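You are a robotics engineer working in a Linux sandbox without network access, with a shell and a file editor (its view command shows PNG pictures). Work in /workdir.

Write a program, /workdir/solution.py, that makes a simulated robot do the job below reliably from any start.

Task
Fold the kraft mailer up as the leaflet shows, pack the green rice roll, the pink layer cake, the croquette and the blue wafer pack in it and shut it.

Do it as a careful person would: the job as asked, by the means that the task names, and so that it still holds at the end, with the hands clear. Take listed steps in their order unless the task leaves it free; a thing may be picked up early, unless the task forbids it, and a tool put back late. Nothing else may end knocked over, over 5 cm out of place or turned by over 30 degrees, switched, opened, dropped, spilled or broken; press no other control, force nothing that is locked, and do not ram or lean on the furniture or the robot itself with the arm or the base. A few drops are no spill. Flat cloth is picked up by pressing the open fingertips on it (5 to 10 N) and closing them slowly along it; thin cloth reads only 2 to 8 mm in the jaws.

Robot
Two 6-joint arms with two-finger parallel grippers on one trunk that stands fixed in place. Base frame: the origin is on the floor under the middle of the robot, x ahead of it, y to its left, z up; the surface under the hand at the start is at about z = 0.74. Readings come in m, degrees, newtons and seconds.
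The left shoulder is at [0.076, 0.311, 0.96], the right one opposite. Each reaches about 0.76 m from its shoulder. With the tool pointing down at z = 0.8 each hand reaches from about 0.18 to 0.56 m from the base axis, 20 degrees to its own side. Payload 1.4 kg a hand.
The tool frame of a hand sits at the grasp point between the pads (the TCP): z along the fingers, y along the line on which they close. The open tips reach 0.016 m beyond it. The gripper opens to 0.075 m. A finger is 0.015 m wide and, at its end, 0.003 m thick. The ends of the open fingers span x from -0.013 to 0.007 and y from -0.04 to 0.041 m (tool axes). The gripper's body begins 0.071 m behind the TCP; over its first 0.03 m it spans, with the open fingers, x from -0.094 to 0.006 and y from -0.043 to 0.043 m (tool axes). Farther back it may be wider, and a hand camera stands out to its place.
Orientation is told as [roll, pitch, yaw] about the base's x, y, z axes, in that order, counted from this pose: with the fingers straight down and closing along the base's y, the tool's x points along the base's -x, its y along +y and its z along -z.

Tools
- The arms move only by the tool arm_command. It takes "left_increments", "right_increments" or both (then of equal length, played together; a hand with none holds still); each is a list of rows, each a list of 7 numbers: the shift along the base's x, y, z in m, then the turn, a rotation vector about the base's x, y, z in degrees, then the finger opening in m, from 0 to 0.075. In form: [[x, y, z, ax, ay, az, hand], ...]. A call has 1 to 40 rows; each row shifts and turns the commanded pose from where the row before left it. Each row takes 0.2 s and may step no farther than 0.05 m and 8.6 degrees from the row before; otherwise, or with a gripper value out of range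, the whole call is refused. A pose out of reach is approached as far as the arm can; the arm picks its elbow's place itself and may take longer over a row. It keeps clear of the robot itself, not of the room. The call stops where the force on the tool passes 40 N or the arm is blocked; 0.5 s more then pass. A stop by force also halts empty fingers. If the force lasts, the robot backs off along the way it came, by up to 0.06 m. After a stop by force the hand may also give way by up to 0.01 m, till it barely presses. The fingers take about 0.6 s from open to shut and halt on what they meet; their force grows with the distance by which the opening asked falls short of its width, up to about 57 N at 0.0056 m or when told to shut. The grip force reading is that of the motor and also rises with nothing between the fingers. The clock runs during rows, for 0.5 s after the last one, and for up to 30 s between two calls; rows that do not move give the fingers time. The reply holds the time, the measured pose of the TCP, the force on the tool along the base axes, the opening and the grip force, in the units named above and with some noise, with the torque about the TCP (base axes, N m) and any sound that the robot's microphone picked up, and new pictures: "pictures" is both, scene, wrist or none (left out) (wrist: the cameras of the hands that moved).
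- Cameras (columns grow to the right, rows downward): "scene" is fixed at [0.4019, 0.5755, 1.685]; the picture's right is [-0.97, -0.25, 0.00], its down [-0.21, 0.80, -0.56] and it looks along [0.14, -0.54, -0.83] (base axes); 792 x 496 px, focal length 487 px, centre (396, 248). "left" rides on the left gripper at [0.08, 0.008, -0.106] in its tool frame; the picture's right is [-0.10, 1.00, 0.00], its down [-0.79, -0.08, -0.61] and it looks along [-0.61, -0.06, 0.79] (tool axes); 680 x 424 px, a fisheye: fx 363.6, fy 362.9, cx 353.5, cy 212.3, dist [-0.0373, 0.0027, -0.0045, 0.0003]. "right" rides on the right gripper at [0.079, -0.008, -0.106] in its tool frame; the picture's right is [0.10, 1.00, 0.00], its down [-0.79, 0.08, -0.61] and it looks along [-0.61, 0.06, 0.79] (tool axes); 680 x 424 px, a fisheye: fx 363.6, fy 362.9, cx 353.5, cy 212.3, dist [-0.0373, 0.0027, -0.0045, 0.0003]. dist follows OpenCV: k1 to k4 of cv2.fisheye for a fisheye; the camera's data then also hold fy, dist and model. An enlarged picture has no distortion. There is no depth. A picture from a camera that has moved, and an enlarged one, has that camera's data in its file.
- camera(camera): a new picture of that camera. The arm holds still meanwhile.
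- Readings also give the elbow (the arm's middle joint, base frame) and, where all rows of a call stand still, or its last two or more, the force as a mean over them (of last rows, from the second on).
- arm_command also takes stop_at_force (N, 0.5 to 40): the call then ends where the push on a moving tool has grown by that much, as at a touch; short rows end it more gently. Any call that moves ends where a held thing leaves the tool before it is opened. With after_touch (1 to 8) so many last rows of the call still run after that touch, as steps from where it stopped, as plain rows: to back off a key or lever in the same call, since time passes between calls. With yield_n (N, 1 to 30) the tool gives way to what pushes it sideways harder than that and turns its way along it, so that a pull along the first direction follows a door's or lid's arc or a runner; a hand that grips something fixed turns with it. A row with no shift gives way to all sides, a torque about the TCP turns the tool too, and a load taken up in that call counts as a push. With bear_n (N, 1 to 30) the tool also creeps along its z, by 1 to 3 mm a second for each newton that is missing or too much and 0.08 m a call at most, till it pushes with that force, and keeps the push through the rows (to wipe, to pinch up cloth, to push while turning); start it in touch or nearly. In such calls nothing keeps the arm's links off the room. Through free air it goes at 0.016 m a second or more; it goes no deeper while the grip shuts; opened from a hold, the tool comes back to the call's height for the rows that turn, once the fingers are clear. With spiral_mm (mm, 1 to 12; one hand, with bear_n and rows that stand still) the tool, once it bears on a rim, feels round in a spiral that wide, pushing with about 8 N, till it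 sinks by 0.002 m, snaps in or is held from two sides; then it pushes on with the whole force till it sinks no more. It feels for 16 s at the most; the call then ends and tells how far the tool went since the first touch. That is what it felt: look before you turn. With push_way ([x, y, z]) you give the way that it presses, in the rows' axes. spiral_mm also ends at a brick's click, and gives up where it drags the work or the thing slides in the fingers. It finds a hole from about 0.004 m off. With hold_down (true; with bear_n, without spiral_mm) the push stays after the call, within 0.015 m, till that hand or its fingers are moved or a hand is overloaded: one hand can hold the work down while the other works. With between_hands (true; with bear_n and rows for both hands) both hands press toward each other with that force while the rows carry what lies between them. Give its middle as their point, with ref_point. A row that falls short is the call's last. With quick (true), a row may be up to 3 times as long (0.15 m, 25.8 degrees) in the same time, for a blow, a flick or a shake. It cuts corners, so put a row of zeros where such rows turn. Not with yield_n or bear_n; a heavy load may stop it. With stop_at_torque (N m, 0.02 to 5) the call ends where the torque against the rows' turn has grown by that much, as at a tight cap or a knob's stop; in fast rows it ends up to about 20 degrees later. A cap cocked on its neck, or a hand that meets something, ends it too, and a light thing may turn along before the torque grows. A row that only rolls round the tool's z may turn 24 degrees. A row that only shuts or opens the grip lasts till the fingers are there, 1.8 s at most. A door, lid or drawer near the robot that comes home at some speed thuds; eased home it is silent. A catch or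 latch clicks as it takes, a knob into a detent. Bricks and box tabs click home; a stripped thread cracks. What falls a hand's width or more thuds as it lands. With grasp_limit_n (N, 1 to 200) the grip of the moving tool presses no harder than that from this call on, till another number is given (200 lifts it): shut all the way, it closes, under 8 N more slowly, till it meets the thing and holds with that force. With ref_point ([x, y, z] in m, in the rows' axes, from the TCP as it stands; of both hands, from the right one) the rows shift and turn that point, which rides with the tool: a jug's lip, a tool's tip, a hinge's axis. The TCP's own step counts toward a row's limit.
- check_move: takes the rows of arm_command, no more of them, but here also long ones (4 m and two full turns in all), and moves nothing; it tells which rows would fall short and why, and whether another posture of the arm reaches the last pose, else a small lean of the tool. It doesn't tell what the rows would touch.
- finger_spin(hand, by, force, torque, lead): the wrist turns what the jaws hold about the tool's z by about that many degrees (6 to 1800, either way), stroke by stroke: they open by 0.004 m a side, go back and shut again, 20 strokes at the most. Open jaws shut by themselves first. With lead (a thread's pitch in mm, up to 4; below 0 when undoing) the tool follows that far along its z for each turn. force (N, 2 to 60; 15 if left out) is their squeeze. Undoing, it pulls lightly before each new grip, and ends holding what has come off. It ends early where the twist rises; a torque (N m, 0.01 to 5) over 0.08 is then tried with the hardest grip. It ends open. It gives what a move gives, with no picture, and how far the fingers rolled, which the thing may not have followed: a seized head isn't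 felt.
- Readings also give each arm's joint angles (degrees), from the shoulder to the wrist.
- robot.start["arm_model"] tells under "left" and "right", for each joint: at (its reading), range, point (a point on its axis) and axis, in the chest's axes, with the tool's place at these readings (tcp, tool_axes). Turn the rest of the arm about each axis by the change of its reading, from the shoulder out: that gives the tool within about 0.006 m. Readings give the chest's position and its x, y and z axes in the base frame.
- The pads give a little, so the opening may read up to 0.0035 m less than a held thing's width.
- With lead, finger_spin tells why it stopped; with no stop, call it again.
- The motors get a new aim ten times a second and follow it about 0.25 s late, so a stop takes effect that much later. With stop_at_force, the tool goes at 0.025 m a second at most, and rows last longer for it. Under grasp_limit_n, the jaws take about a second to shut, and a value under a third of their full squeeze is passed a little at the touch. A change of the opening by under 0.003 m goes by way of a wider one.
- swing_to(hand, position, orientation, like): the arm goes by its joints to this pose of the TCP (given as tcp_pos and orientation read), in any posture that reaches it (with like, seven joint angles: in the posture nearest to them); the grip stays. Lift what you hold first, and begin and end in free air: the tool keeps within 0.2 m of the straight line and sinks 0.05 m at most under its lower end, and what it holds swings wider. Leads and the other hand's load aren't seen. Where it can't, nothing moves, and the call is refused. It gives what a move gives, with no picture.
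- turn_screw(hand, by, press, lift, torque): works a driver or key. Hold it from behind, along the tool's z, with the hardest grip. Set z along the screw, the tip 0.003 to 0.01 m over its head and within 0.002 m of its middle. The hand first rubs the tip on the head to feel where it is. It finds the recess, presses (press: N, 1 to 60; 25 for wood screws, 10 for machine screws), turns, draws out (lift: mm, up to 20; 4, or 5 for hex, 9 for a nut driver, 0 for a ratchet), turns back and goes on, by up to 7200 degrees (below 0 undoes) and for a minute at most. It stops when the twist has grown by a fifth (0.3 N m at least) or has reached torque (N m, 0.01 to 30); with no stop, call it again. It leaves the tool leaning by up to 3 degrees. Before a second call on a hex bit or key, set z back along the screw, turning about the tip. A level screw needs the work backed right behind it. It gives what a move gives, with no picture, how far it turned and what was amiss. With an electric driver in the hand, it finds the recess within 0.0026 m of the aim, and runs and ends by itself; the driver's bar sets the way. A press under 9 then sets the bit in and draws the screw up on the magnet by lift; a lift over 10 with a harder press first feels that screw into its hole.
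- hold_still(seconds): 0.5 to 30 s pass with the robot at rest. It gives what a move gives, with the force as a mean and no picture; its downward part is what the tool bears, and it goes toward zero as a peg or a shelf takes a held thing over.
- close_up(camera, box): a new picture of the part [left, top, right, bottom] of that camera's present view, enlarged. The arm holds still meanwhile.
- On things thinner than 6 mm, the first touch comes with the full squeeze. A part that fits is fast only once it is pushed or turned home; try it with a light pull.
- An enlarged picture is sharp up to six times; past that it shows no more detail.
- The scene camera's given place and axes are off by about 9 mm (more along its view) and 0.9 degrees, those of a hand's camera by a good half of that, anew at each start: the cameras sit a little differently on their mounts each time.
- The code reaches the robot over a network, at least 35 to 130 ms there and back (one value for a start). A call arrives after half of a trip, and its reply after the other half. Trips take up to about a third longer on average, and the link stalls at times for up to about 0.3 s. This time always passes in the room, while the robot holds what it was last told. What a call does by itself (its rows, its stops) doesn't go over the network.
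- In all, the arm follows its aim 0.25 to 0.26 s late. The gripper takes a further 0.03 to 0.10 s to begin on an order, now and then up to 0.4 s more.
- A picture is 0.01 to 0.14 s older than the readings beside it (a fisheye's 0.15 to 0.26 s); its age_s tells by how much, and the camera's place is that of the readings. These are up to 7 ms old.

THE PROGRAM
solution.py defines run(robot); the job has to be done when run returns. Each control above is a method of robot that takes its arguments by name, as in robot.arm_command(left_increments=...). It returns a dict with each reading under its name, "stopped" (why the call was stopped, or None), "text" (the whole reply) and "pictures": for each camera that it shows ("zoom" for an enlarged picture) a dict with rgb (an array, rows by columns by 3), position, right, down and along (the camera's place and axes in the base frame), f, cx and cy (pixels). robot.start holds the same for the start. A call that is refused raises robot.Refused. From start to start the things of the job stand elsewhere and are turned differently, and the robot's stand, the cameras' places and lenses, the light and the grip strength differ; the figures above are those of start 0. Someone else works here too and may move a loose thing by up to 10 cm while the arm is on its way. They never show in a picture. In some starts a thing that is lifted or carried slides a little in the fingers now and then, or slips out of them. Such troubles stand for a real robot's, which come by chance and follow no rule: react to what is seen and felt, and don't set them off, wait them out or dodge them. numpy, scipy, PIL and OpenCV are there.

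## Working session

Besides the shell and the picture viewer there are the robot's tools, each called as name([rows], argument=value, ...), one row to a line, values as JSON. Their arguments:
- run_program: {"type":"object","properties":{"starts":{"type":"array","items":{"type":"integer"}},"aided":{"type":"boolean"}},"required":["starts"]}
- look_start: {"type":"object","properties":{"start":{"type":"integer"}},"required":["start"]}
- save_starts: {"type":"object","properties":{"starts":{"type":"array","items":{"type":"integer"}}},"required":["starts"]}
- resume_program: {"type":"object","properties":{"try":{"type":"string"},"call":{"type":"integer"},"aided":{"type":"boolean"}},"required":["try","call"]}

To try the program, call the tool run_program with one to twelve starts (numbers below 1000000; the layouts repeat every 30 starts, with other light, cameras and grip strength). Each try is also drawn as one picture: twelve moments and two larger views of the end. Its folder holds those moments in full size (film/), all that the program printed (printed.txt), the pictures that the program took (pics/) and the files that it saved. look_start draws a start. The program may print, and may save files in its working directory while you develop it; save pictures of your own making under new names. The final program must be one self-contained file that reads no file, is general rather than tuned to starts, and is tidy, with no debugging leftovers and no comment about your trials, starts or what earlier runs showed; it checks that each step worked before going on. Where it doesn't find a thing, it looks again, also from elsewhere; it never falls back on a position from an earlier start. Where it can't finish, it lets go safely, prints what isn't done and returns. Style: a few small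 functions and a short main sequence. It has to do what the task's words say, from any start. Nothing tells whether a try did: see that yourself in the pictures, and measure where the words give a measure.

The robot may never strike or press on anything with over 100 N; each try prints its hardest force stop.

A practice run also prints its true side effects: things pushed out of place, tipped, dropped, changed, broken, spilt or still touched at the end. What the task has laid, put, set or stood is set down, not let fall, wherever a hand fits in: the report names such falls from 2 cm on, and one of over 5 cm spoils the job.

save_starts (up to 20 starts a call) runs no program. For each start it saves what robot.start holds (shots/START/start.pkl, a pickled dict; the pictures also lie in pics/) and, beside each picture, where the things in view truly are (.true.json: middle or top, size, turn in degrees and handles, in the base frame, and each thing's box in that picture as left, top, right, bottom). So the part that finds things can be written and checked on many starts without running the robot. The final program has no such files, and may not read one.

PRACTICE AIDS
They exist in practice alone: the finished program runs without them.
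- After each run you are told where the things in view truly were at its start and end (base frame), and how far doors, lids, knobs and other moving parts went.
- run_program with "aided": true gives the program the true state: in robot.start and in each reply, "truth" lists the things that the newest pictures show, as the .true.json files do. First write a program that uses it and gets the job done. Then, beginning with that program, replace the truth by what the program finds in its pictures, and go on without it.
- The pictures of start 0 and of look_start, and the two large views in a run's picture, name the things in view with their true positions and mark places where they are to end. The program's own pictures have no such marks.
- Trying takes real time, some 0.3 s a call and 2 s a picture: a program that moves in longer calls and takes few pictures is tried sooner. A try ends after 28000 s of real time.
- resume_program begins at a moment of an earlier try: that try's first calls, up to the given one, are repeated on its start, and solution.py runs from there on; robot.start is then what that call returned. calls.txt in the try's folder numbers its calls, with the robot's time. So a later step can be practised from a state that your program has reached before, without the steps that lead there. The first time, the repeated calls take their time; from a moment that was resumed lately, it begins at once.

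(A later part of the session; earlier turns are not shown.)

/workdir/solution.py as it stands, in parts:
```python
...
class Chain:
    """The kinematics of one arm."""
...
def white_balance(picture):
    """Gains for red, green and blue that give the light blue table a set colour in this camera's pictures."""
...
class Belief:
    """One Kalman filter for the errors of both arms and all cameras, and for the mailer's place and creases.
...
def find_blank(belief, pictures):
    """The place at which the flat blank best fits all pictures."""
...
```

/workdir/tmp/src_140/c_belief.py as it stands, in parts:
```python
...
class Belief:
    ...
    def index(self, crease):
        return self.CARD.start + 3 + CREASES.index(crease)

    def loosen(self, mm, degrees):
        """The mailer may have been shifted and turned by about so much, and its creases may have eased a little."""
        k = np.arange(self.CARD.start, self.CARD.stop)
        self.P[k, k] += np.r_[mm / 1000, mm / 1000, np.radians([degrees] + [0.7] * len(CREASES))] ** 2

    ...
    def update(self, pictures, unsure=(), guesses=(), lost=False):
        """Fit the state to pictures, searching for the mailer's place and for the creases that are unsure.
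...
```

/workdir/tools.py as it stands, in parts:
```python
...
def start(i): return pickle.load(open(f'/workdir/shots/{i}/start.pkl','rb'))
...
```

View /workdir/tmp/m.png

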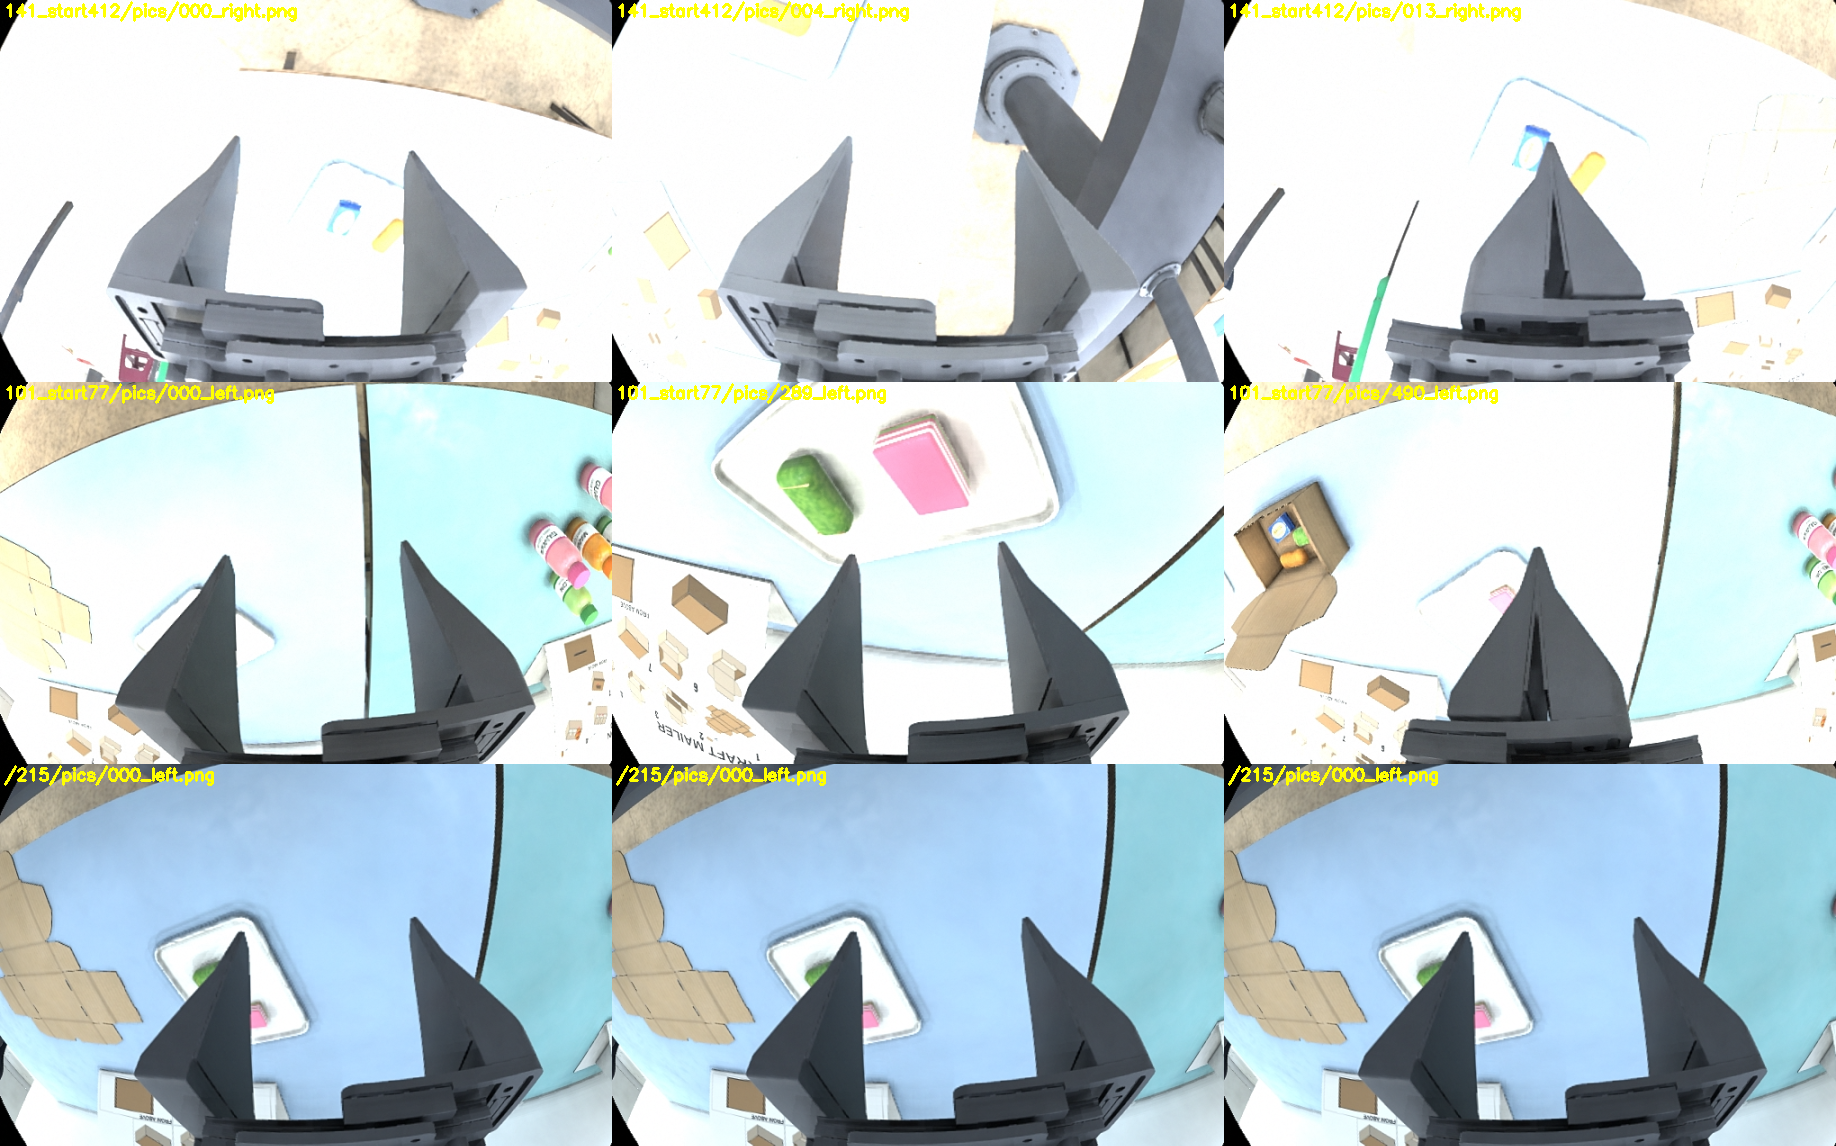

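```bash
cd /workdir && sed -n 1,60p tools.py; cat runs/141_start412/pics/004_right.json; ls runs/141_start412; head -c 2500 runs/141_start412/log.txt 2>/dev/null; sed -n 1,12p runs/141_start412/calls.txt | cut -c1-200; sed -n 1,40p src/a_geom.py
```

```text
import pickle, json, numpy as np, cv2
from PIL import Image
def start(i): return pickle.load(open(f'/workdir/shots/{i}/start.pkl','rb'))
def truth(i):
    T={}
    for c in ('scene','right','left'):
        for t in json.load(open(f'/workdir/shots/{i}/pics/000_{c}.true.json'))['things']:
            T.setdefault(t['name'],t)
    return T
def montage(ims,cols,path,scale=1.0,labels=None):
    ims=[cv2.resize(np.ascontiguousarray(i),None,fx=scale,fy=scale,interpolation=cv2.INTER_AREA if scale<1 else cv2.INTER_CUBIC) for i in ims]
    h=max(i.shape[0] for i in ims); w=max(i.shape[1] for i in ims)
    rows=(len(ims)+cols-1)//cols
    M=np.zeros((rows*h,cols*w,3),np.uint8)
    for k,i in enumerate(ims):
        r,c=divmod(k,cols); M[r*h:r*h+i.shape[0],c*w:c*w+i.shape[1]]=i
        if labels is not None: cv2.putText(M,str(labels[k]),(c*w+4,r*h+16),0,0.55,(255,255,0),2)
    Image.fromarray(M).save(path)
import glob
def rundir(n): return sorted(glob.glob(f'/workdir/runs/{n:03d}_*'))[-1] if n else sorted(glob.glob('/workdir/runs/*'))[-1]
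def recs(n): return [pickle.load(open(f,'rb')) for f in sorted(glob.glob(rundir(n)+'/rec/*.pkl'))]
{"position": [0.3867, -0.3475, 1.0906], "right": [-0.9949, -0.1001, 0.0031], "down": [-0.0769, 0.7836, 0.6164], "along": [-0.0641, 0.6131, -0.7874], "f": 363.6, "cx": 353.5, "cy": 212.3, "fy": 362.9, "dist": [-0.0373, 0.0027, -0.0045, 0.0003], "model": "fisheye", "age_s": 0.162}calls.txt
film
film.png
pics
printed.txt
solution.py
1 3.6 s arm_command
2 4.6 s hold_still
3 4.8 s camera
4 4.9 s camera
5 5.0 s camera
6 12.3 s arm_command
7 13.4 s hold_still
8 13.4 s camera
9 13.5 s camera
10 14.4 s arm_command
11 15.5 s hold_still
12 15.6 s camera
"""Fold the kraft mailer, pack the four snacks in it and shut it.

Lengths on the mailer are in millimetres in its own frame: u along the front wall, v from the
front wall towards the lid, z up from the table. All else is in metres in the robot's base frame.
"""
import re
from contextlib import suppress

import cv2
import numpy as np
from scipy.spatial.transform import Rotation

TABLE = 0.74
HANDS = ('left', 'right')
SIDE = {'left': 1, 'right': -1}
AHEAD, LEFT, UP = np.eye(3)
DOWN = np.diag([-1.0, 1.0, -1.0])
TIP = 0.016


class Failed(Exception):
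    """A step could not be brought off."""


# ---------------------------------------------------------------- geometry

def turn(vector):
    return Rotation.from_rotvec(np.asarray(vector, float)).as_matrix()


def spin(axis, degrees):
    axis = np.asarray(axis, float)
    return turn(axis / np.linalg.norm(axis) * np.radians(degrees))


def rotvec(matrix):
    return Rotation.from_matrix(matrix).as_rotvec()


def unit(v):
```

```bash
cd /workdir && cat > tmp/daz.py <<'E'
import sys,glob,json,os
sys.path.insert(0,'/workdir')
from tools import *
import solution as S
from multiprocessing import Pool
st=start(215)
def load(f):
    p={k:(np.array(v) if isinstance(v,list) else v) for k,v in json.load(open(f[:-4]+'.json')).items()}
    p['rgb']=np.array(Image.open(f).convert('RGB')); p['camera']=f[:-4].split('_')[-1]
    return p
def setup(r):
    b=S.Belief({h:S.Chain(st['arm_model'][h],np.array(st['chest position'])) for h in S.HANDS})
    g={c:S.white_balance(load(r+'/pics/000_%s.png'%c)) for c in ('left','right','scene')}
    def pic(f):
        p=load(f); p['white']=(p['rgb'].min(2)>=250)
        p['rgb']=np.clip(p['rgb']*g[p['camera']]+0.5,0,255).astype(np.uint8)
        if p['camera'] in S.HANDS: p['posture']=np.array([b.chains[p['camera']].zero,np.zeros(6)])
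        return p
    return b,pic
if __name__=='__main__':
    r='runs/141_start412'
    b,pic=setup(r)
    fs=sorted(glob.glob(r+'/pics/*.png'))[3:]
    ims=[]
    for k in range(len(fs)-2):
        if [f[:-4].split('_')[-1] for f in fs[k:k+3]]==['left','right','scene']:
            ps=[pic(f) for f in fs[k:k+3]]
            a=S.find_blank(b,ps); c=S.find_blank(b,[ps[0],ps[2]])
            print(os.path.basename(fs[k]),np.round([a[0],a[1],np.degrees(a[2])],3),np.round([c[0],c[1],np.degrees(c[2])],3))
E
time python tmp/daz.py
```

```text
003_left.png [  0.452   0.088 -80.   ] [  0.452   0.088 -80.   ]
025_left.png [  0.452   0.084 -80.   ] [  0.452   0.084 -80.   ]
036_left.png [  0.448   0.084 -80.   ] [  0.448   0.084 -80.   ]
042_left.png [  0.452   0.088 -80.   ] [  0.452   0.088 -80.   ]
054_left.png [ 4.16e-01  4.00e-02 -6.40e+01] [ 4.16e-01  4.00e-02 -6.40e+01]
066_left.png [  0.348  -0.056 -40.   ] [  0.348  -0.056 -40.   ]
077_left.png [  0.356  -0.176 -16.   ] [  0.344  -0.18  -16.   ]
094_left.png [  0.34   -0.188 -16.   ] [  0.34   -0.188 -16.   ]
100_left.png [  0.356  -0.18  -16.   ] [  0.356  -0.184 -16.   ]
116_left.png [  0.38   -0.192 -12.   ] [  0.38   -0.188 -12.   ]
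121_left.png [  0.356  -0.176 -16.   ] [  0.356  -0.184 -16.   ]
137_left.png [  0.34   -0.188 -16.   ] [  0.34   -0.188 -16.   ]
142_left.png [  0.356  -0.18  -16.   ] [  0.356  -0.184 -16.   ]
157_left.png [  0.34   -0.192 -16.   ] [  0.34   -0.192 -16.   ]
real	1m26.923s
user	1m24.675s
sys	0m0.338s
```

View /workdir/runs/141_start412/film.png

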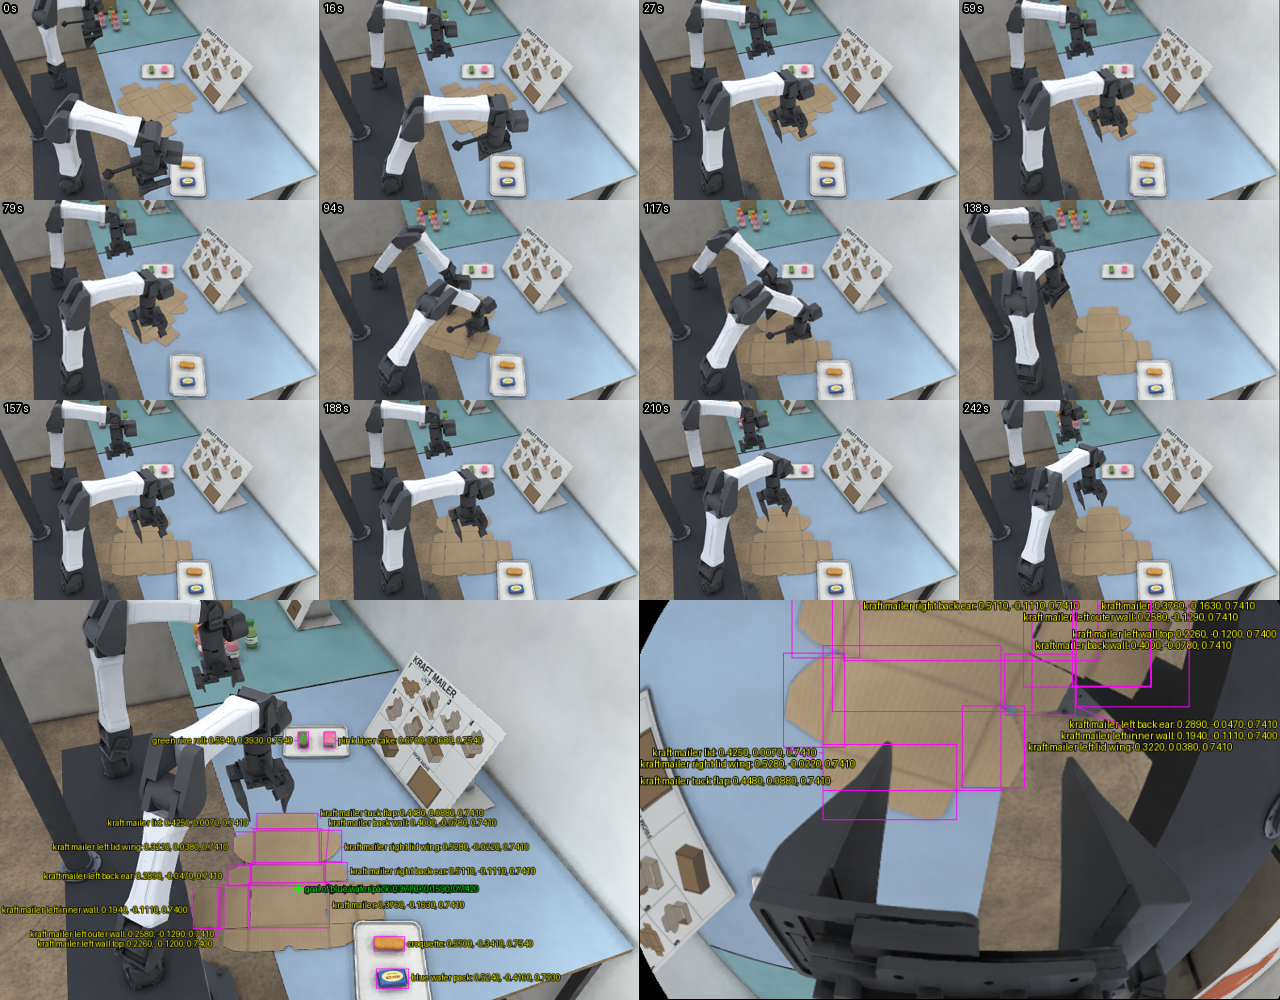

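```bash
cd /workdir && cat > tmp/daz2.py <<'E'
import sys; sys.path.insert(0,'/workdir/tmp')
from daz import *
r='runs/141_start412'
def job(a):
    first,place,mode=a
    b,pic=setup(r); b.table_edge=0.27
    fs=sorted(glob.glob(r+'/pics/*.png'))
    k=[os.path.basename(f)[:3] for f in fs].index(first)
    ps=[pic(f) for f in fs[k:k+3]]
    if mode=='without': ps=[ps[0],ps[2]]
    b.x[b.CARD][:3]=place[0],place[1],np.radians(place[2]); b.loosen(12,3); b.update(ps)
    c=b.x[b.CARD]
    return first,mode,place,np.round([c[0],c[1],np.degrees(c[2])],3)
if __name__=='__main__':
    J=[(f,p,m) for f,p in (('003',(0.452,0.088,-80)),('054',(0.416,0.04,-64)),('066',(0.348,-0.056,-40)),('077',(0.356,-0.176,-16))) for m in ('with','without')]
    with Pool(4) as P:
        for x in P.map(job,J): print(*x)
E
nproc; OMP_NUM_THREADS=1 python tmp/daz2.py
```

```text
2
003 with (0.452, 0.088, -80) [  0.519   0.236 -38.062]
003 without (0.452, 0.088, -80) [  0.46    0.095 -78.587]
054 with (0.416, 0.04, -64) [  0.423   0.219 -39.792]
054 without (0.416, 0.04, -64) [ 4.2500e-01  4.8000e-02 -6.3493e+01]
066 with (0.348, -0.056, -40) [  0.346   0.836 -38.628]
066 without (0.348, -0.056, -40) [  0.357  -0.045 -39.878]
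077 with (0.356, -0.176, -16) [ 0.088  0.545 24.572]
077 without (0.356, -0.176, -16) [  0.365  -0.167 -16.038]
```

```bash
cd /workdir && sed -n 1,200p src/i_pack.py
```

```text
# ---------------------------------------------------------------- packing

class Snack:
    """A snack's hand, hue and least colour strength, size, the shape of its coloured part, and its u in the box."""

    def __init__(self, name, hand, hue, strength, size, corner, foot, u):
        self.name, self.hand, self.hue, self.strength, self.u = name, hand, hue, strength, u
        self.size = np.array(size) / 1000
        ball = unit(np.array([p for p in np.ndindex(3, 3, 3) if p != (1, 1, 1)]) - 1) * corner / 1000
        core = np.array(list(np.ndindex(2, 2, 2))) * 2 - 1
        self.shape = (core[:, None] * (self.size / 2 - corner / 1000) + ball).reshape(-1, 3)
        self.shape[:, 2] = np.maximum(self.shape[:, 2], foot / 1000 - self.size[2] / 2)

    def patches(self, picture):
        """The convex outlines of the patches of this snack's colour, both joined with those near them and alone."""
        log = np.log(cv2.GaussianBlur(picture['rgb'].astype(np.float32), (0, 0), 0.8) + 8)
        colour = ((log[..., 0] - log[..., 1]) + 1j * (log[..., 2] - log[..., 1])) * np.exp(-1j * np.radians(self.hue))
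        least = max(self.strength, np.percentile(colour.real, 90) + 0.1)
        mask = (colour.real > least) & (np.abs(colour.imag) < 0.44 * colour.real) & (log.max(2) > 3.6)
        mask = (cv2.blur(mask.astype(np.float32), (3, 3)) > 0.4).astype(np.uint8)
        near = int(0.016 * picture['f'] / max(picture['position'][2] - TABLE, 0.1))
        groupings = [cv2.connectedComponents(cv2.dilate(mask, np.ones((gap, gap)))) for gap in (near, 1 + near // 6)]
        patches = [np.argwhere((groups == k) & (mask > 0))[:, ::-1] for count, groups in groupings for k in range(1, count)]
        return [cv2.convexHull(np.ascontiguousarray(p, np.int32))[:, 0] + 0.5 for p in patches if len(p) > 25]

    def find(self, belief, picture, z=TABLE + 0.0135):
        """The snack's middle, the yaw of its length, and how well its patch fits (0 to 1); None if it is not seen."""
        cam, best = belief.camera(picture)[0], None

        def footprint(pixels):
            m = cv2.moments(cv2.convexHull((1000 * on_plane(cam, pixels, z)[:, :2]).astype(np.float32)))
            spread = np.sqrt(np.abs(np.linalg.eigvalsh([[m['mu20'], m['mu11']], [m['mu11'], m['mu02']]])) / max(m['m00'], 1))
            return (np.array([m['m10'], m['m01'], 0.0]) / max(m['m00'], 1) / 1000 + UP * z,
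                    np.degrees(np.arctan2(2 * m['mu11'], m['mu20'] - m['mu02'])) / 2, spread + 1e-3)

        for patch in self.patches(picture):
            seen = middle, yaw, _ = footprint(patch)
            if not (0.12 < middle[0] < 0.85 and abs(middle[1]) < 0.7):
                continue
            for _ in range(6):
                drawn = footprint(project(cam, middle + self.shape @ spin(UP, yaw).T))
                middle, yaw = middle + seen[0] - drawn[0], yaw + np.clip(wrap(2 * (seen[1] - drawn[1])) / 2, -15, 15)
            fit = np.prod(np.minimum(seen[2] / drawn[2], drawn[2] / seen[2]))
            if fit > 0.35 and (best is None or fit > best[2]):
                best = middle, yaw, fit
        return best


SNACKS = [Snack('green rice roll', 'left', -114, 0.35, (66, 28, 21), 8, 0, -43),
          Snack('pink layer cake', 'left', 28, 0.34, (54, 32, 20), 1, 12, -46),
          Snack('croquette', 'right', -68, 0.62, (66, 27, 21), 10, 0, 29),
          Snack('blue wafer pack', 'right', 124, 0.26, (61, 32, 18), 3, 0, 29)]


def spot(rig, snack, *cameras):
    """The best sight of a snack in new pictures of these cameras, or None."""
    sights = [snack.find(rig.belief, rig.picture(camera)) for camera in cameras]
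    return max([sight for sight in sights if sight], key=lambda sight: sight[2], default=None)


def search(rig, snack):
    """Look for a snack from several places until it is seen."""
    side = SIDE[snack.hand]
    for x, y, camera in ((0.38, 0.38, -AHEAD), (0.36, 0.25, side * LEFT), (0.34, 0.45, side * LEFT - AHEAD),
                         (0.34, 0.3, -side * LEFT - AHEAD), (0.45, 0.3, -AHEAD)):
        rig.travel({snack.hand: (np.array([x, side * y, 0.98]), tool_axes(UP, camera), 0.0)})
        sight = spot(rig, snack, snack.hand)
        if not sight or sight[2] < 0.6:
            sight = max([s for s in (sight, spot(rig, snack, 'scene')) if s], key=lambda s: s[2], default=None)
        if sight:
            return sight
    raise Failed(f'the {snack.name} was not found')


def grip_axes(hand, sight, facing=(0, 0, 0)):
    """The most upright way of the hand to span a snack, its camera not turned from facing; None if out of reach."""
    tip, yaw = sight[0] - UP * 0.0065, sight[1]
    home, card = unit((hand.chain.points[1] - tip) * [1, 1, 0]), hand.belief.card()
    for lean, tilt, twist in ((0, 0, 0), (0, 6, 0), (12, 6, 0), (24, 8, 0), (24, 10, 12), (30, 10, 20), (34, 10, 27)):
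        for way in sorted((spin(UP, yaw + half) @ AHEAD for half in (0, 180)), key=lambda way: -way @ home):
            way = spin(UP, np.clip(np.degrees(np.arcsin(np.cross(way, home)[2])), -twist, twist)) @ way
            across = np.cross(UP, way)
            axes = spin(way, -tilt * np.sign(across @ home)) @ tool_axes(leaning(way, lean), way)
            if way @ facing >= 0 and all(card.clears(p, axes) and hand.reaches(p, axes) for p in (tip, tip + UP * 0.06)):
                return axes
    return None


def lower(rig, name, tip, axes=None, slack=0.008):
    """Go gently down to a point. Returns whether the fingertips got to within so much of its height."""
    rig.move({name: [(tip, axes, None)]}, speed=0.007)
    return rig.hands[name].pose()[0][2] < tip[2] + slack


def holds(rig, snack):
    hand = rig.hands[snack.hand]
    return 0.014 < hand.opening < snack.size[1] + 0.008 and hand.squeeze > 4


def pick(rig, snack, sight, spare):
    """Close in on a snack, looking on the way, and take it with fingers this much wider. Returns whether it is held."""
    name, height, axes = snack.hand, 0.06, np.zeros((3, 3))
    for _ in range(6):
        tip = sight[0] * [1, 1, 0] + UP * (TABLE + 0.007)
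        axes = grip_axes(rig.hands[name], sight, axes[:, 0])
        if axes is None:
            return False
        across = unit(axes[:, 1] * [1, 1, 0])
        askew = abs(across @ spin(UP, sight[1]) @ AHEAD)
        rig.travel({name: (tip + UP * height, axes, snack.size[1] + spare + 0.02 * askew)})
        before, sight = sight, spot(rig, snack, name)
        log('pick', snack.name, height, sight and (sight[0] * 1000, round(sight[1]), round(sight[2], 2)), rig.robot.seen.get(snack.name, {}).get('centre'), rig.robot.seen.get(snack.name, {}).get('yaw'), 'lean', round(np.degrees(np.arccos(-axes[2, 2]))))  #D
        if not sight:
            return False
        shift = sight[0] - before[0]
        if abs(shift @ across) > 0.009 or np.linalg.norm(shift) > 0.02 or abs(wrap(2 * (sight[1] - before[1]))) > 16:
            rig.move({name: [(tip + UP * 0.06, None, None)]})
            height = 0.06
        elif height > 0.03:
            height = 0.026
        else:
            tip += (shift + across * (shift @ across)) / 2
            if lower(rig, name, tip, slack=0.009):
                rig.move({name: [(None, None, 0.0)]}, grasp_limit_n=14, rest=2)
            rig.move({name: [(tip + UP * 0.04, None, None)]}, speed=0.012)
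            return holds(rig, snack)
    return False


def set_down(rig, snack, tip):
    """Lower a held snack until it lies, open the fingers a little and draw them out along their length."""
    name, hand = snack.hand, rig.hands[snack.hand]
    lower(rig, name, tip)
    rig.move({name: [(None, None, hand.opening + more) for more in (0.0, 0.004, 0.008)]}, grasp_limit_n=200, rest=1)
    rig.move({name: [(tip - 0.04 * hand.aim[1][:, 2], None, None)]}, speed=0.02)


def packing_pose(rig, name, lean, row):
    """A function that gives a hand's pose on its way to a row of the box, the wrist slanted away from the lid."""
    def pose(u, v, z):
        card, forward = rig.belief.card(), 21 if row > 0 else np.interp(z, (19, 46), (5, 16))
        return card.at(u, v, z), tool_axes(slanted(card, name, lean, forward), card.way(-SIDE[name], 0)), None

    return pose


def lay_in(rig, snack, lean, v):
    """From over the box, lower a snack where there is most room, move it over to its place and set it down."""
    name, hand, belief, u = snack.hand, rig.hands[snack.hand], rig.belief, snack.u
    for share in (1, 1, 0.6, 0.3):
        if not holds(rig, snack):
            return
        pose = packing_pose(rig, name, share * lean, v)
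        rig.move({name: [pose(u, -18, 95)]})
        picture = rig.picture(name)
        belief.loosen(8, 4)
        belief.update([picture])
        tip = hand.pose()[0]
        sight = snack.find(belief, picture, tip[2] + 0.0065)
        off = np.clip(1000 * (sight[0] - tip) @ belief.card().axes[:, 0] - 4 * SIDE[name], -20, 20) if sight else 0.0
        log('held', snack.name, round(hand.opening, 4), sight and (belief.card().local(sight[0]) - belief.card().local(tip), round(sight[1]), round(sight[2], 2)))  #D
        way_in = np.sign(u) * 44 - off, min(v, 16)
        rig.move({name: [pose(*way_in, 80)]})
        if all(lower(rig, name, *pose(*way_in, z)[:2]) for z in (46, 19)):
            rig.move({name: [pose(u - off, v, 19)]}, speed=0.008)
            set_down(rig, snack, pose(u - off, v, 8 if v > 0 else 4)[0])
            rig.move({name: [pose(u, -18, 100)]})
            return
    raise Failed(f'the {snack.name} would not go into the box')


def place(rig, snack):
    """Carry a snack low and wide of the lid's wing to the box and lay it in, or else back to where it lay."""
    name, hand, own = snack.hand, rig.hands[snack.hand], -SIDE[snack.hand]
    (tip, axes), card = hand.aim, rig.belief.card()
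    row = -19 if any(other.hand == name for other in SNACKS if other.name in rig.packed) else 33
    lean = min(np.degrees(np.arcsin(-axes[2, 0])), 22)
    pose = packing_pose(rig, name, lean, row)
    wide = tip + card.way(own, 0) * max(260 - own * card.local(tip)[0], 0) / 1000
    way = [(tip, axes, None), (wide, axes, None), pose(own * 260, -40, 48)]
    try:
        for goal in way[1:]:
            rig.travel({name: goal})
        if not rig.look(*HANDS, mm=4).near(*box_place(rig)):
            raise Failed('the box has been moved')
        way += [pose(own * 180, -20, 48), pose(own * 160, -20, 95)]
        rig.move({name: way[3:]})
        lay_in(rig, snack, lean, row)
    except Failed:
        if holds(rig, snack):
            rig.move({name: [(np.maximum(hand.aim[0], [0, -1, way[-1][0][2]]), None, None)]})
            for goal in way[::-1]:
                rig.travel({name: goal})
            set_down(rig, snack, tip - UP * 0.04)
        raise


def slide(rig, name, point, axes, way, force):
```

```bash
cd /workdir && cat src/g_walls.py; sed -n 200,310p src/i_pack.py
```

```text
# ---------------------------------------------------------------- front and back wall

class Hinge:
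    """Places and directions about a crease whose flap points `out` when flat and `up` when folded square."""

    def __init__(self, point, out, up=UP):
        self.point, self.out, self.up = point, out, up

    def way(self, degrees):
        return self.out * np.cos(np.radians(degrees)) + self.up * np.sin(np.radians(degrees))

    def at(self, degrees, lever, behind=0.0):
        """The place so many mm from the crease along a flap at this angle, and so many behind the flap."""
        return self.point + (lever * self.way(degrees) + behind * self.way(degrees - 90)) / 1000


def scoop(rig, name, hinge, length, angle):
    """Catch the edge of a flap that lies flat with one finger's pad, and raise the flap by an angle.

    A try that slips off still leaves the edge a little off the table, so that the next one gets under it.
    """
    hand, gap, force = rig.hands[name], 0.066, 5.0

    def pad(point, lean, push=np.zeros(3)):
        axes = tool_axes(leaning(hinge.out, lean), np.cross(UP, hinge.out) * SIDE[name])
        return point - hinge.way(-lean) * gap / 2, axes, gap, push

    def beside(off, z, lean, forward=0.0, down=0.0):
        return pad(hinge.at(0, length + off, -z), lean, -forward * hinge.out - down * UP)

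    def catch(lean):
        return [beside(off, z, lean, forward, down) for off, z, forward, down in (
            (9, 10, 0, 0), (9, 5, 0, 0), (9, 1, 0, 0), (9, -1, 0, 2), (6, -1, 2, 3), (2, -1, 4, 3), (-2, -1, force, 3),
            (-2, -1, force, 3), (0, -1, force, 2), (0, -1, force, 0))]

    rig.move({name: [beside(12, 80, 5), beside(12, 12, 5)]}, speed=0.045)
    rig.move({name: [beside(12, z, 4, down=down) for z, down in ((5, 0), (1, 0), (-1, 2), (-1, 4), (-1, 6))]})
    log('table felt', round(1000 * (hand.pose()[0] - hand.aim[0])[2], 1))  #D
    hinge = Hinge(hinge.point + UP * (hand.pose()[0] - hand.aim[0])[2], hinge.out)
    rig.move({name: catch(4) + [beside(0, 1, 4, force), beside(0, 3, 4, force), beside(0, 3, 4), beside(12, 4, 4)]})
    for lean in (4, 4, 2, 2, 6, 6, 4, 4):
        rig.move({name: catch(lean)})
        before = hand.pose()[0] + hinge.way(-lean) * gap / 2
        rig.move({name: [beside(0, z, lean + more, force) for z, more in ((1, 0), (3, 0), (4, 5), (5, 12), (6, 18))]})
        flown = (before - hand.pose()[0] - hinge.way(-lean - 18) * gap / 2) @ hinge.out
        log('scoop', round(1000 * flown), 'at', round(1000 * (before - hinge.at(0, length)) @ hinge.out), round(1000 * (before - hinge.point)[2]))  #D
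        if flown < 0.009:
            break
        rig.move({name: [beside(0, 12, lean)]})
    first = np.degrees(10 / length)
    rig.move({name: [pad(hinge.at(first, length), 38, -force * hinge.out)]
              + [pad(hinge.at(a, length - 15), 38, hinge.way(a + 90) * 150 / length - forward * hinge.out)
                 for a, forward in zip(np.linspace(2 * first, angle, 5), (force, 4, 2, 2, 2))]}, speed=0.02)
    rig.wait(3)
    rig.move({name: [pad(hinge.at(angle - 15, length - 15), 38), pad(hinge.at(angle - 20, length + 25), 38)]})


def sweep(rig, name, hinge, stations, speed=0.025):
    """Push a wall round its crease with the shut fingers, through stations of angle, lever and lean."""
    path = []
    for a, b in zip(stations, stations[1:]):
        for angle, lever, lean in np.linspace(a, b, 2 + int(abs(b[0] - a[0]) / 10))[bool(path):]:
            axes = tool_axes(leaning(hinge.out, lean), np.cross(UP, hinge.out) * SIDE[name])
            push = hinge.way(angle + 90) * np.interp(angle, [20, 60, 135], [0, 130, 190]) / lever
            path.append((hinge.at(angle, lever, 3), axes, 0.0, push))
    rig.move({name: path}, speed=speed)


class Hold:
    """One hand's pinch on a panel, by which it bends that panel's creases and holds or moves the whole box.

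    The point and the directions of the wrist and of the hand camera are given in the flat blank.
    """

    def __init__(self, rig, name, panel, point, wrist, camera, clear=70):
        self.rig, self.name, self.panel, self.clear = rig, name, panel, clear
        self.point, self.wrist, self.camera = np.r_[point, 0.0][:3], unit([*wrist, 0]), unit([*camera, 0])

    def pose(self, card, off=0.0):
        R = card.R[NAMES.index(self.panel)]
        return card.on(self.panel, *(self.point + off * self.wrist)), tool_axes(R @ self.wrist, R @ self.camera)

    def held(self):
        return self.rig.holds.get(self.name) == self.panel

    def take(self):
        """Pinch the panel, unless the hand has it already."""
        rig, name = self.rig, self.name
        if not self.held():
            rig.travel({name: (*self.pose(rig.belief.card(), self.clear), 0.04)})
            card = rig.look(name)
            tip, axes = self.pose(card)
            rig.move({name: [(*self.pose(card, self.clear), 0.04), (tip, axes, 0.04)]}, speed=0.02)
            log('take', name, self.panel, 1000 * (rig.hands[name].pose()[0] - tip) @ axes)  #D
            if (tip - rig.hands[name].pose()[0]) @ axes[:, 2] > 0.01:
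                raise Failed(f'the {name} fingers landed on an edge')
            rig.move({name: [(None, None, 0.02), (None, None, 0.01), (None, None, 0.0)]}, rest=2)
            if rig.hands[name].opening < 0.00055:
                raise Failed(f'the {name} hand missed the panel that it was to pinch')
            rig.holds[name] = self.panel
        return self

    def lead(self, end, lift=0.0, force=3.0):
        """Move the hand as its panel moves when the mailer goes over to another state."""
        belief, pose = self.rig.belief, self.rig.riding(self.name, self.panel)
        path = [(*pose(Card(state)), -force * UP) for state in np.linspace(belief.x[belief.CARD], end, 7)]
        if lift:
            tip = path[-1][0]
            path = ([(tip + UP * lift, axes, 0.0) for tip, axes, _, _ in path[:1] + path]
                    + [(tip + UP * z, None, None) for z in np.linspace(lift, 0, 5)[1:]]
                    + [(tip, None, None, -share * force * UP) for share in (0.5, 1.0)])
        self.rig.move({self.name: path[1:]}, speed=0.02, turning=6)

    def bend(self, angles, force=3.0):
        belief = self.rig.belief
        end = belief.x.copy()
        end[[belief.index(crease) for crease in angles]] = np.radians(list(angles.values()))
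        self.lead(end[belief.CARD], force=force)
        for crease, angle in angles.items():
            belief.expect(crease, angle, 3)
        belief.loosen(3, 1.5)

    def carry(self, x, y, yaw, lift=0.012):
        belief = self.rig.belief
        end = belief.x[belief.CARD].copy()
        end[:3] = x, y, end[2] + np.radians(wrap(yaw - np.degrees(end[2])))
        self.lead(end, lift)
        belief.x[belief.CARD] = end
        belief.loosen(5, 3)

    def roll(self, degrees, force=3.0):
        """Tip the box by so much about its edge on this hand's side."""
        card = self.rig.belief.card()
        (tip, axes), edge = self.rig.hands[self.name].aim, card.at(-SIDE[self.name] * 92, 0, 0)
        R = spin(card.way(0, -SIDE[self.name]), degrees)
        self.rig.move({self.name: [(edge + R @ (tip - edge), R @ axes, 0.0, -force * UP)]}, turning=4)

    def release(self):
        if self.held():
            tip, axes = self.rig.hands[self.name].aim
            self.rig.holds[self.name] = None
            self.rig.move({self.name: [(None, None, width) for width in (0.004, 0.008, 0.014, 0.022, 0.03)]
                           + [(tip - (self.clear + 10) / 1000 * axes[:, 2], None, None)]})
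            self.rig.belief.loosen(3, 1.5)


def front_hold(rig, name):
    u = -SIDE[name]
    return Hold(rig, name, 'front', (u * 59, -100), (u * 0.53, -1), (u, 0))


def flatten_front(rig, name, force):
    """With the outer finger of the hand that pinches it, press the front wall down and let it rise again.

    Returns whether the wall went nearly flat.
    """
    card, hand, gap = rig.belief.card(), rig.hands[name], 0.04
    hinge = Hinge(card.at(-SIDE[name] * 64, -58, 0.8), card.way(0, -1))
    axes = tool_axes(slanted(card, name, 29, 25), card.way(-SIDE[name], 0))
    across = axes[:, 1] * np.sign(axes[:, 1] @ card.way(0, 1)) * gap / 2

    def pad(angle, push=0.0):
        return hinge.at(angle, 51, 2) + across, axes, gap, push * hinge.way(angle + 85)

    rig.holds[name] = None
    rig.move({name: [pad(88), pad(100, 3), pad(115, 4), pad(130, 4.5), pad(145, 7), pad(155, force - 2), pad(163, force)]},
             speed=0.015)
    rig.wait(8)
    peek(rig, name)  #D
    _, ahead, higher = card.local(hand.pose()[0]) - card.local(hand.aim[0])
    rig.move({name: [pad(145, 4), pad(130), pad(115), pad(100), pad(92), (pad(92)[0] - 0.07 * axes[:, 2], None, None)]})
    rig.belief.loosen(3, 1.5)
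    if ahead < -12:
        raise Failed('the finger slid off the front wall')
    rig.belief.expect('front', 98, 6)
    for side in 'LR':
        rig.belief.expect('front ear ' + side, -40, 8)
    return higher < 5


def crease_front(rig):
    """While one hand holds the base down, the other lifts the front wall off the table."""
    card, name, holder, side = rig.belief.card(), rig.front_hand, rig.lid_hand, SIDE[rig.lid_hand]
    rig.press_on(holder, card.at(30 * side, 15, 1.6), tool_axes(leaning(card.way(0, 1), 45), card.way(-side, 0)), 20)
    card = rig.look(name)
    for _ in range(4):
        if card.angle['front'] < 25:
            scoop(rig, name, Hinge(card.at(30 * side, -58, 0.8), card.way(0, -1)), 61, 74)
            rig.belief.expect('front', 25, 12)
            card = rig.look(name, unsure=['front'])
    if card.angle['front'] < 25:
        raise Failed('the front wall could not be lifted off the table')
    rig.move({name: [(card.at(30 * side, -130, 90), None, None)]})
    rig.lift_off(holder)
    rig.belief.expect('front', card.angle['front'] - 6, 5)


def get_under_lid(rig):
    """One hand presses the front wall down, which tips the blank up, and the other slides its fingers under the lid."""
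    card, name, tipper, side = rig.belief.card(), rig.lid_hand, rig.front_hand, SIDE[rig.lid_hand]
    axes = tool_axes(leaning(card.way(0, -1), 15), card.way(-side, 0))
    rig.travel({name: (card.at(0, 330, 90), tool_axes(leaning(card.way(0, 1), 55), card.way(-side, 0)), 0.0),
                tipper: (card.at(0, -80, 90), axes, 0.0)})
    card = rig.look(*HANDS, mm=4)
    front, back = (Hinge(card.at(0, v * 58, 0.8), card.way(0, v)) for v in (-1, 1))
    under, flat = max(4, card.angle['back'] - 12), card.angle['back'] < 16
    arc = [(front.at(angle, 42, -1), None, None) for angle in np.linspace(card.angle['front'] + 20, 0, 8)]
    sweep(rig, name, back, [(under + 12, 275, 55), (under, 265, 55)])
    if flat:
        rig.move({tipper: arc + [(None, None, None, -2 * UP)]}, speed=0.02)
    peek(rig, tipper)  #D
    sweep(rig, name, back, [(under, 265, 55), (under, 205, 55)])
    if flat:
        rig.move({tipper: arc[::-1] + [(card.at(0, -70, 90), None, None)]}, speed=0.02)
        rig.belief.expect('front', 30, 5)
    return under


def raise_back(rig):
    """While one hand holds the base down, the other bends the back wall over until it will stay upright."""
    name, holder, side = rig.lid_hand, rig.front_hand, SIDE[rig.lid_hand]
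    under, card = get_under_lid(rig), rig.belief.card()
    rig.press_on(holder, card.at(0, -28, 1.6), tool_axes(leaning(card.way(0, -1), 45), card.way(-side, 0)), 20)
    rig.belief.expect('back', under + 3, 4)
    rig.belief.expect('lid', 5, 3)
    card = rig.look(*HANDS, mm=5)
    hinge = Hinge(card.at(0, 58, 0.8), card.way(0, 1))
    low = max(under, 30)
    # The lid's crease gives way first if the fingers hurry or rub in along the card, so they go in clear of it.
    sweep(rig, name, hinge, [(under, 205, 55), (64, 208, 55)], speed=0.006)
    sweep(rig, name, hinge, [(64, 208, 55), (low, 205, 55), (low, 150, 55)])
    sweep(rig, name, hinge, [(low, 150, 55), (72, 145, 55)], speed=0.012)
    sweep(rig, name, hinge, [(72, 145, 55), (75, 45, 50), (120, 45, 30), (153, 45, 22)])
    rig.wait(15)
    peek(rig, name)  #D
    sweep(rig, name, hinge, [(153, 45, 22), (70, 45, 35), (55, 80, 45)])
    for crease, angle in (('back', 82), ('lid', 0), ('back ear L', -6), ('back ear R', -6)):
        rig.belief.expect(crease, angle, 6)
    rig.move({name: [(card.at(0, 200, 120), None, None)]}, speed=0.045)
    rig.travel({name: (card.at(-60 * side, 290, 240), tool_axes(UP, side * LEFT), 0.075)})
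    rig.lift_off(holder, 0.05)
    if rig.look(*HANDS, unsure=['back']).angle['back'] < 68:
        raise Failed('the back wall did not stay up')


def turn_round(rig):
    """Carry the mailer round by its front wall, so that this wall faces the robot."""
    name, side = rig.front_hand, SIDE[rig.lid_hand]
    x, y, bearing = rig.station(0.25, 0.42)
    yaw = bearing - 90 + 15 * side
    rig.move({name: [(rig.belief.card().at(20 * side, -150, 110), None, None)]}, speed=0.045)
    hold = Hold(rig, name, 'front', (40 * side, -100), (0, -1), (-side, 0)).take()
    hold.bend({'front': 88})
    rig.wait(4)
    hold.bend({'front': 78})
    hold.carry(x + 0.015, y, yaw)
    rig.look(rig.lid_hand)
    hold.bend({'front': 56})
    hold.carry(x + 0.015 + 0.2 * abs(y), y, yaw, lift=0)
    hold.release()
    rig.belief.expect('front', 50, 8)
    rig.park(name)
    if abs(wrap(rig.look(*HANDS, mm=6, unsure=['front', 'back']).yaw - yaw)) > 25:
        raise Failed('the mailer could not be turned round')


def raise_front(rig):
    """Square the mailer and bend its front wall so far that it stands upright by itself."""
    name, holder, side = rig.lid_hand, rig.front_hand, SIDE[rig.lid_hand]
    x, y, bearing = rig.station(0.25, 0.42)
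    hold = front_hold(rig, name).take()
    hold.bend({'front': 90})
    hold.carry(x, y, bearing - 90)
    card = rig.look(holder, unsure=['front', 'back'])
    if not card.near(x, y, bearing - 90):
        raise Failed('the mailer could not be set square')
    rig.press_on(holder, card.at(44 * side, 30, 1.6), tool_axes(slanted(card, holder, 30, 8), card.way(side, 0)), 16)
    for force in (15, 19, 23):
        hold.take()
        if flatten_front(rig, name, force):
            break
    rig.lift_off(holder)
    rig.park(*HANDS)
    if rig.look(*HANDS, unsure=['front']).angle['front'] < 85:
        raise Failed('the front wall did not stay up')
def slide(rig, name, point, axes, way, force):
    """Press the shut fingertips on a point and move them on by a way, with what lies under them."""
    rig.travel({name: (point + UP * 0.05, axes, 0.0)})
    rig.move({name: [(point + UP * 0.025, None, None)]})
    lower(rig, name, point - UP * 0.004)
    rig.move({name: [(point, None, None, -force * UP), (point + way, None, None, force * (0.5 * unit(way) - UP))]}, speed=0.01)
    rig.lift_off(name, 0.06)


def coax(rig, snack, sight):
    """Draw a snack that lies beyond the hand's grasp nearer, with its tray or else by its top. Returns its new sight."""
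    name, hand = snack.hand, rig.hands[snack.hand]
    home = (hand.chain.points[1] - sight[0]) * [1, 1, 0]
    way = unit(home) * np.clip(np.linalg.norm(home) - 0.545, 0.04, 0.08)
    axes = hand.within_reach(sight[0] + UP * 0.03, tool_axes(UP, SIDE[name] * np.cross(home, UP) + 0.3 * home), 0.49)
    rig.travel({name: (sight[0] + 0.03 * unit(home) + UP * 0.04, axes, 0.0)})
    middle, yaw, _ = spot(rig, snack, name) or sight
    beside = spin(UP, yaw) @ LEFT * 0.036
    beside *= np.sign(beside @ home)
    slide(rig, name, middle + beside - UP * 0.01, axes, way, 7)
    sight = search(rig, snack)
    log('coax', snack.name, middle * 1000, way * 1000, sight[0] * 1000)  #D
    if (sight[0] - middle) @ way > 0.35 * way @ way:
        rig.strokes_back.append((name, middle + beside / 2 - UP * 0.01 + 0.8 * way, axes, -way, 7))
        return sight
    slide(rig, name, sight[0] + UP * snack.size[2] / 2, axes, 0.035 * unit(way), 4)
    return search(rig, snack)


def too_far(rig, snack, sight, spare):
    """Whether a snack would be beyond the hand's grasp if it lay so much farther from the shoulder."""
    hand = rig.hands[snack.hand]
    away = unit((sight[0] - hand.chain.points[1]) * [1, 1, 0])
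    return not in_box(rig, sight) and grip_axes(hand, (sight[0] + spare * away, sight[1])) is None


def in_box(rig, sight):
    return bool(sight) and (np.abs(rig.belief.card().local(sight[0])[:2]) < [88, 58]).all()


def pack_one(rig, snack, tries):
    """Make one try at packing a snack. Returns whether it is then seen to lie in the box."""
    sight = search(rig, snack)
    for _ in range(3 * (tries > 0)):
        if too_far(rig, snack, sight, 0.008 * tries):
            sight = coax(rig, snack, sight)
    if not in_box(rig, sight) and pick(rig, snack, sight, (0.03, 0.03, 0.013)[tries % 3]):
        place(rig, snack)
        picture = rig.picture(snack.hand)
        rig.belief.loosen(5, 3)
        rig.belief.update([picture])
        sight = snack.find(rig.belief, picture, TABLE + 0.012)
        log('packed', snack.name, sight and (rig.belief.card().local(sight[0]), round(sight[1]), round(sight[2], 2)))  #D
    rig.move({snack.hand: [(np.maximum(rig.hands[snack.hand].aim[0], [0, -1, 0.86]), None, None)]})
    rig.park(snack.hand)
    return in_box(rig, sight)


def pack(rig):
    """Pack the snacks in turn; one that is far off or will not come waits until the others are in."""
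    centre_box(rig)
    for tries in range(6):
        for snack in SNACKS:
            if snack.name not in rig.packed and pack_one(rig, snack, tries):
                rig.packed.add(snack.name)
    for snack in SNACKS:
        if snack.name not in rig.packed:
            raise Failed(f'the {snack.name} could not be packed')


def overhang(rig, name, viewer):
    """How far the outermost snack on a hand's side reaches towards its wall, and its top, as the other hand sees it."""
    card, own = rig.belief.card(), -SIDE[viewer]
    rig.travel({viewer: (card.at(own * 110, 0, 120), tool_axes(slanted(card, viewer, 10, 5), card.way(own, 0)), 0.075)})
    picture = rig.picture(viewer)
    rig.belief.loosen(3, 2)
    rig.belief.update([picture])
    rig.park(viewer)
    card, ends = rig.belief.card(), []
    for snack in SNACKS:
        sight = snack.find(rig.belief, picture, TABLE + 0.012)
        if snack.hand == name and in_box(rig, sight) and sight[2] > 0.6:
            along = -SIDE[name] * card.local(sight[0] + snack.shape @ spin(UP, sight[1]).T)[:, 0]
            ends.append((along.max(), *card.local(sight[0])[:2], 1000 * snack.size[2] + 1))
    log('lanes', name, np.array(ends).round().tolist())  #D
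    return max(ends, default=(0, 0, 0, 0))


def clear_lanes(rig):
    """Slide a snack that lies where a wing of the lid is to come down inwards; the other hand keeps the box back."""
    for name, other, limit in (('left', 'right', 80), ('right', 'left', 69)):
        for _ in range(2):
            end, u, v, top = overhang(rig, name, other)
            if end <= limit:
                break
            card, pose, side = rig.belief.card(), packing_pose(rig, name, 10, v), SIDE[name]
            axes = tool_axes(slanted(card, other, 45, 0), card.way(side, 0))
            rig.travel({name: (*pose(u, -18, 105)[:2], 0.0), other: (card.at(side * 135, 0, 70), axes, 0.075)})
            rig.move({other: [(card.at(side * 94, 0, 28), None, None)]}, speed=0.015)
            slide(rig, name, *pose(u, v, top)[:2], card.way(side, 0) * (end - limit + 8) / 1000, 4)
            rig.move({name: [pose(u, -18, 105)], other: [(card.at(side * 135, 0, 70), None, None)]})
            rig.park(*HANDS)
    centre_box(rig)


def return_trays(rig):
    """Slide a tray that was drawn nearer back to where it stood."""
    while rig.strokes_back:
        stroke = rig.strokes_back.pop()
        slide(rig, *stroke)
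        rig.park(stroke[0])
```

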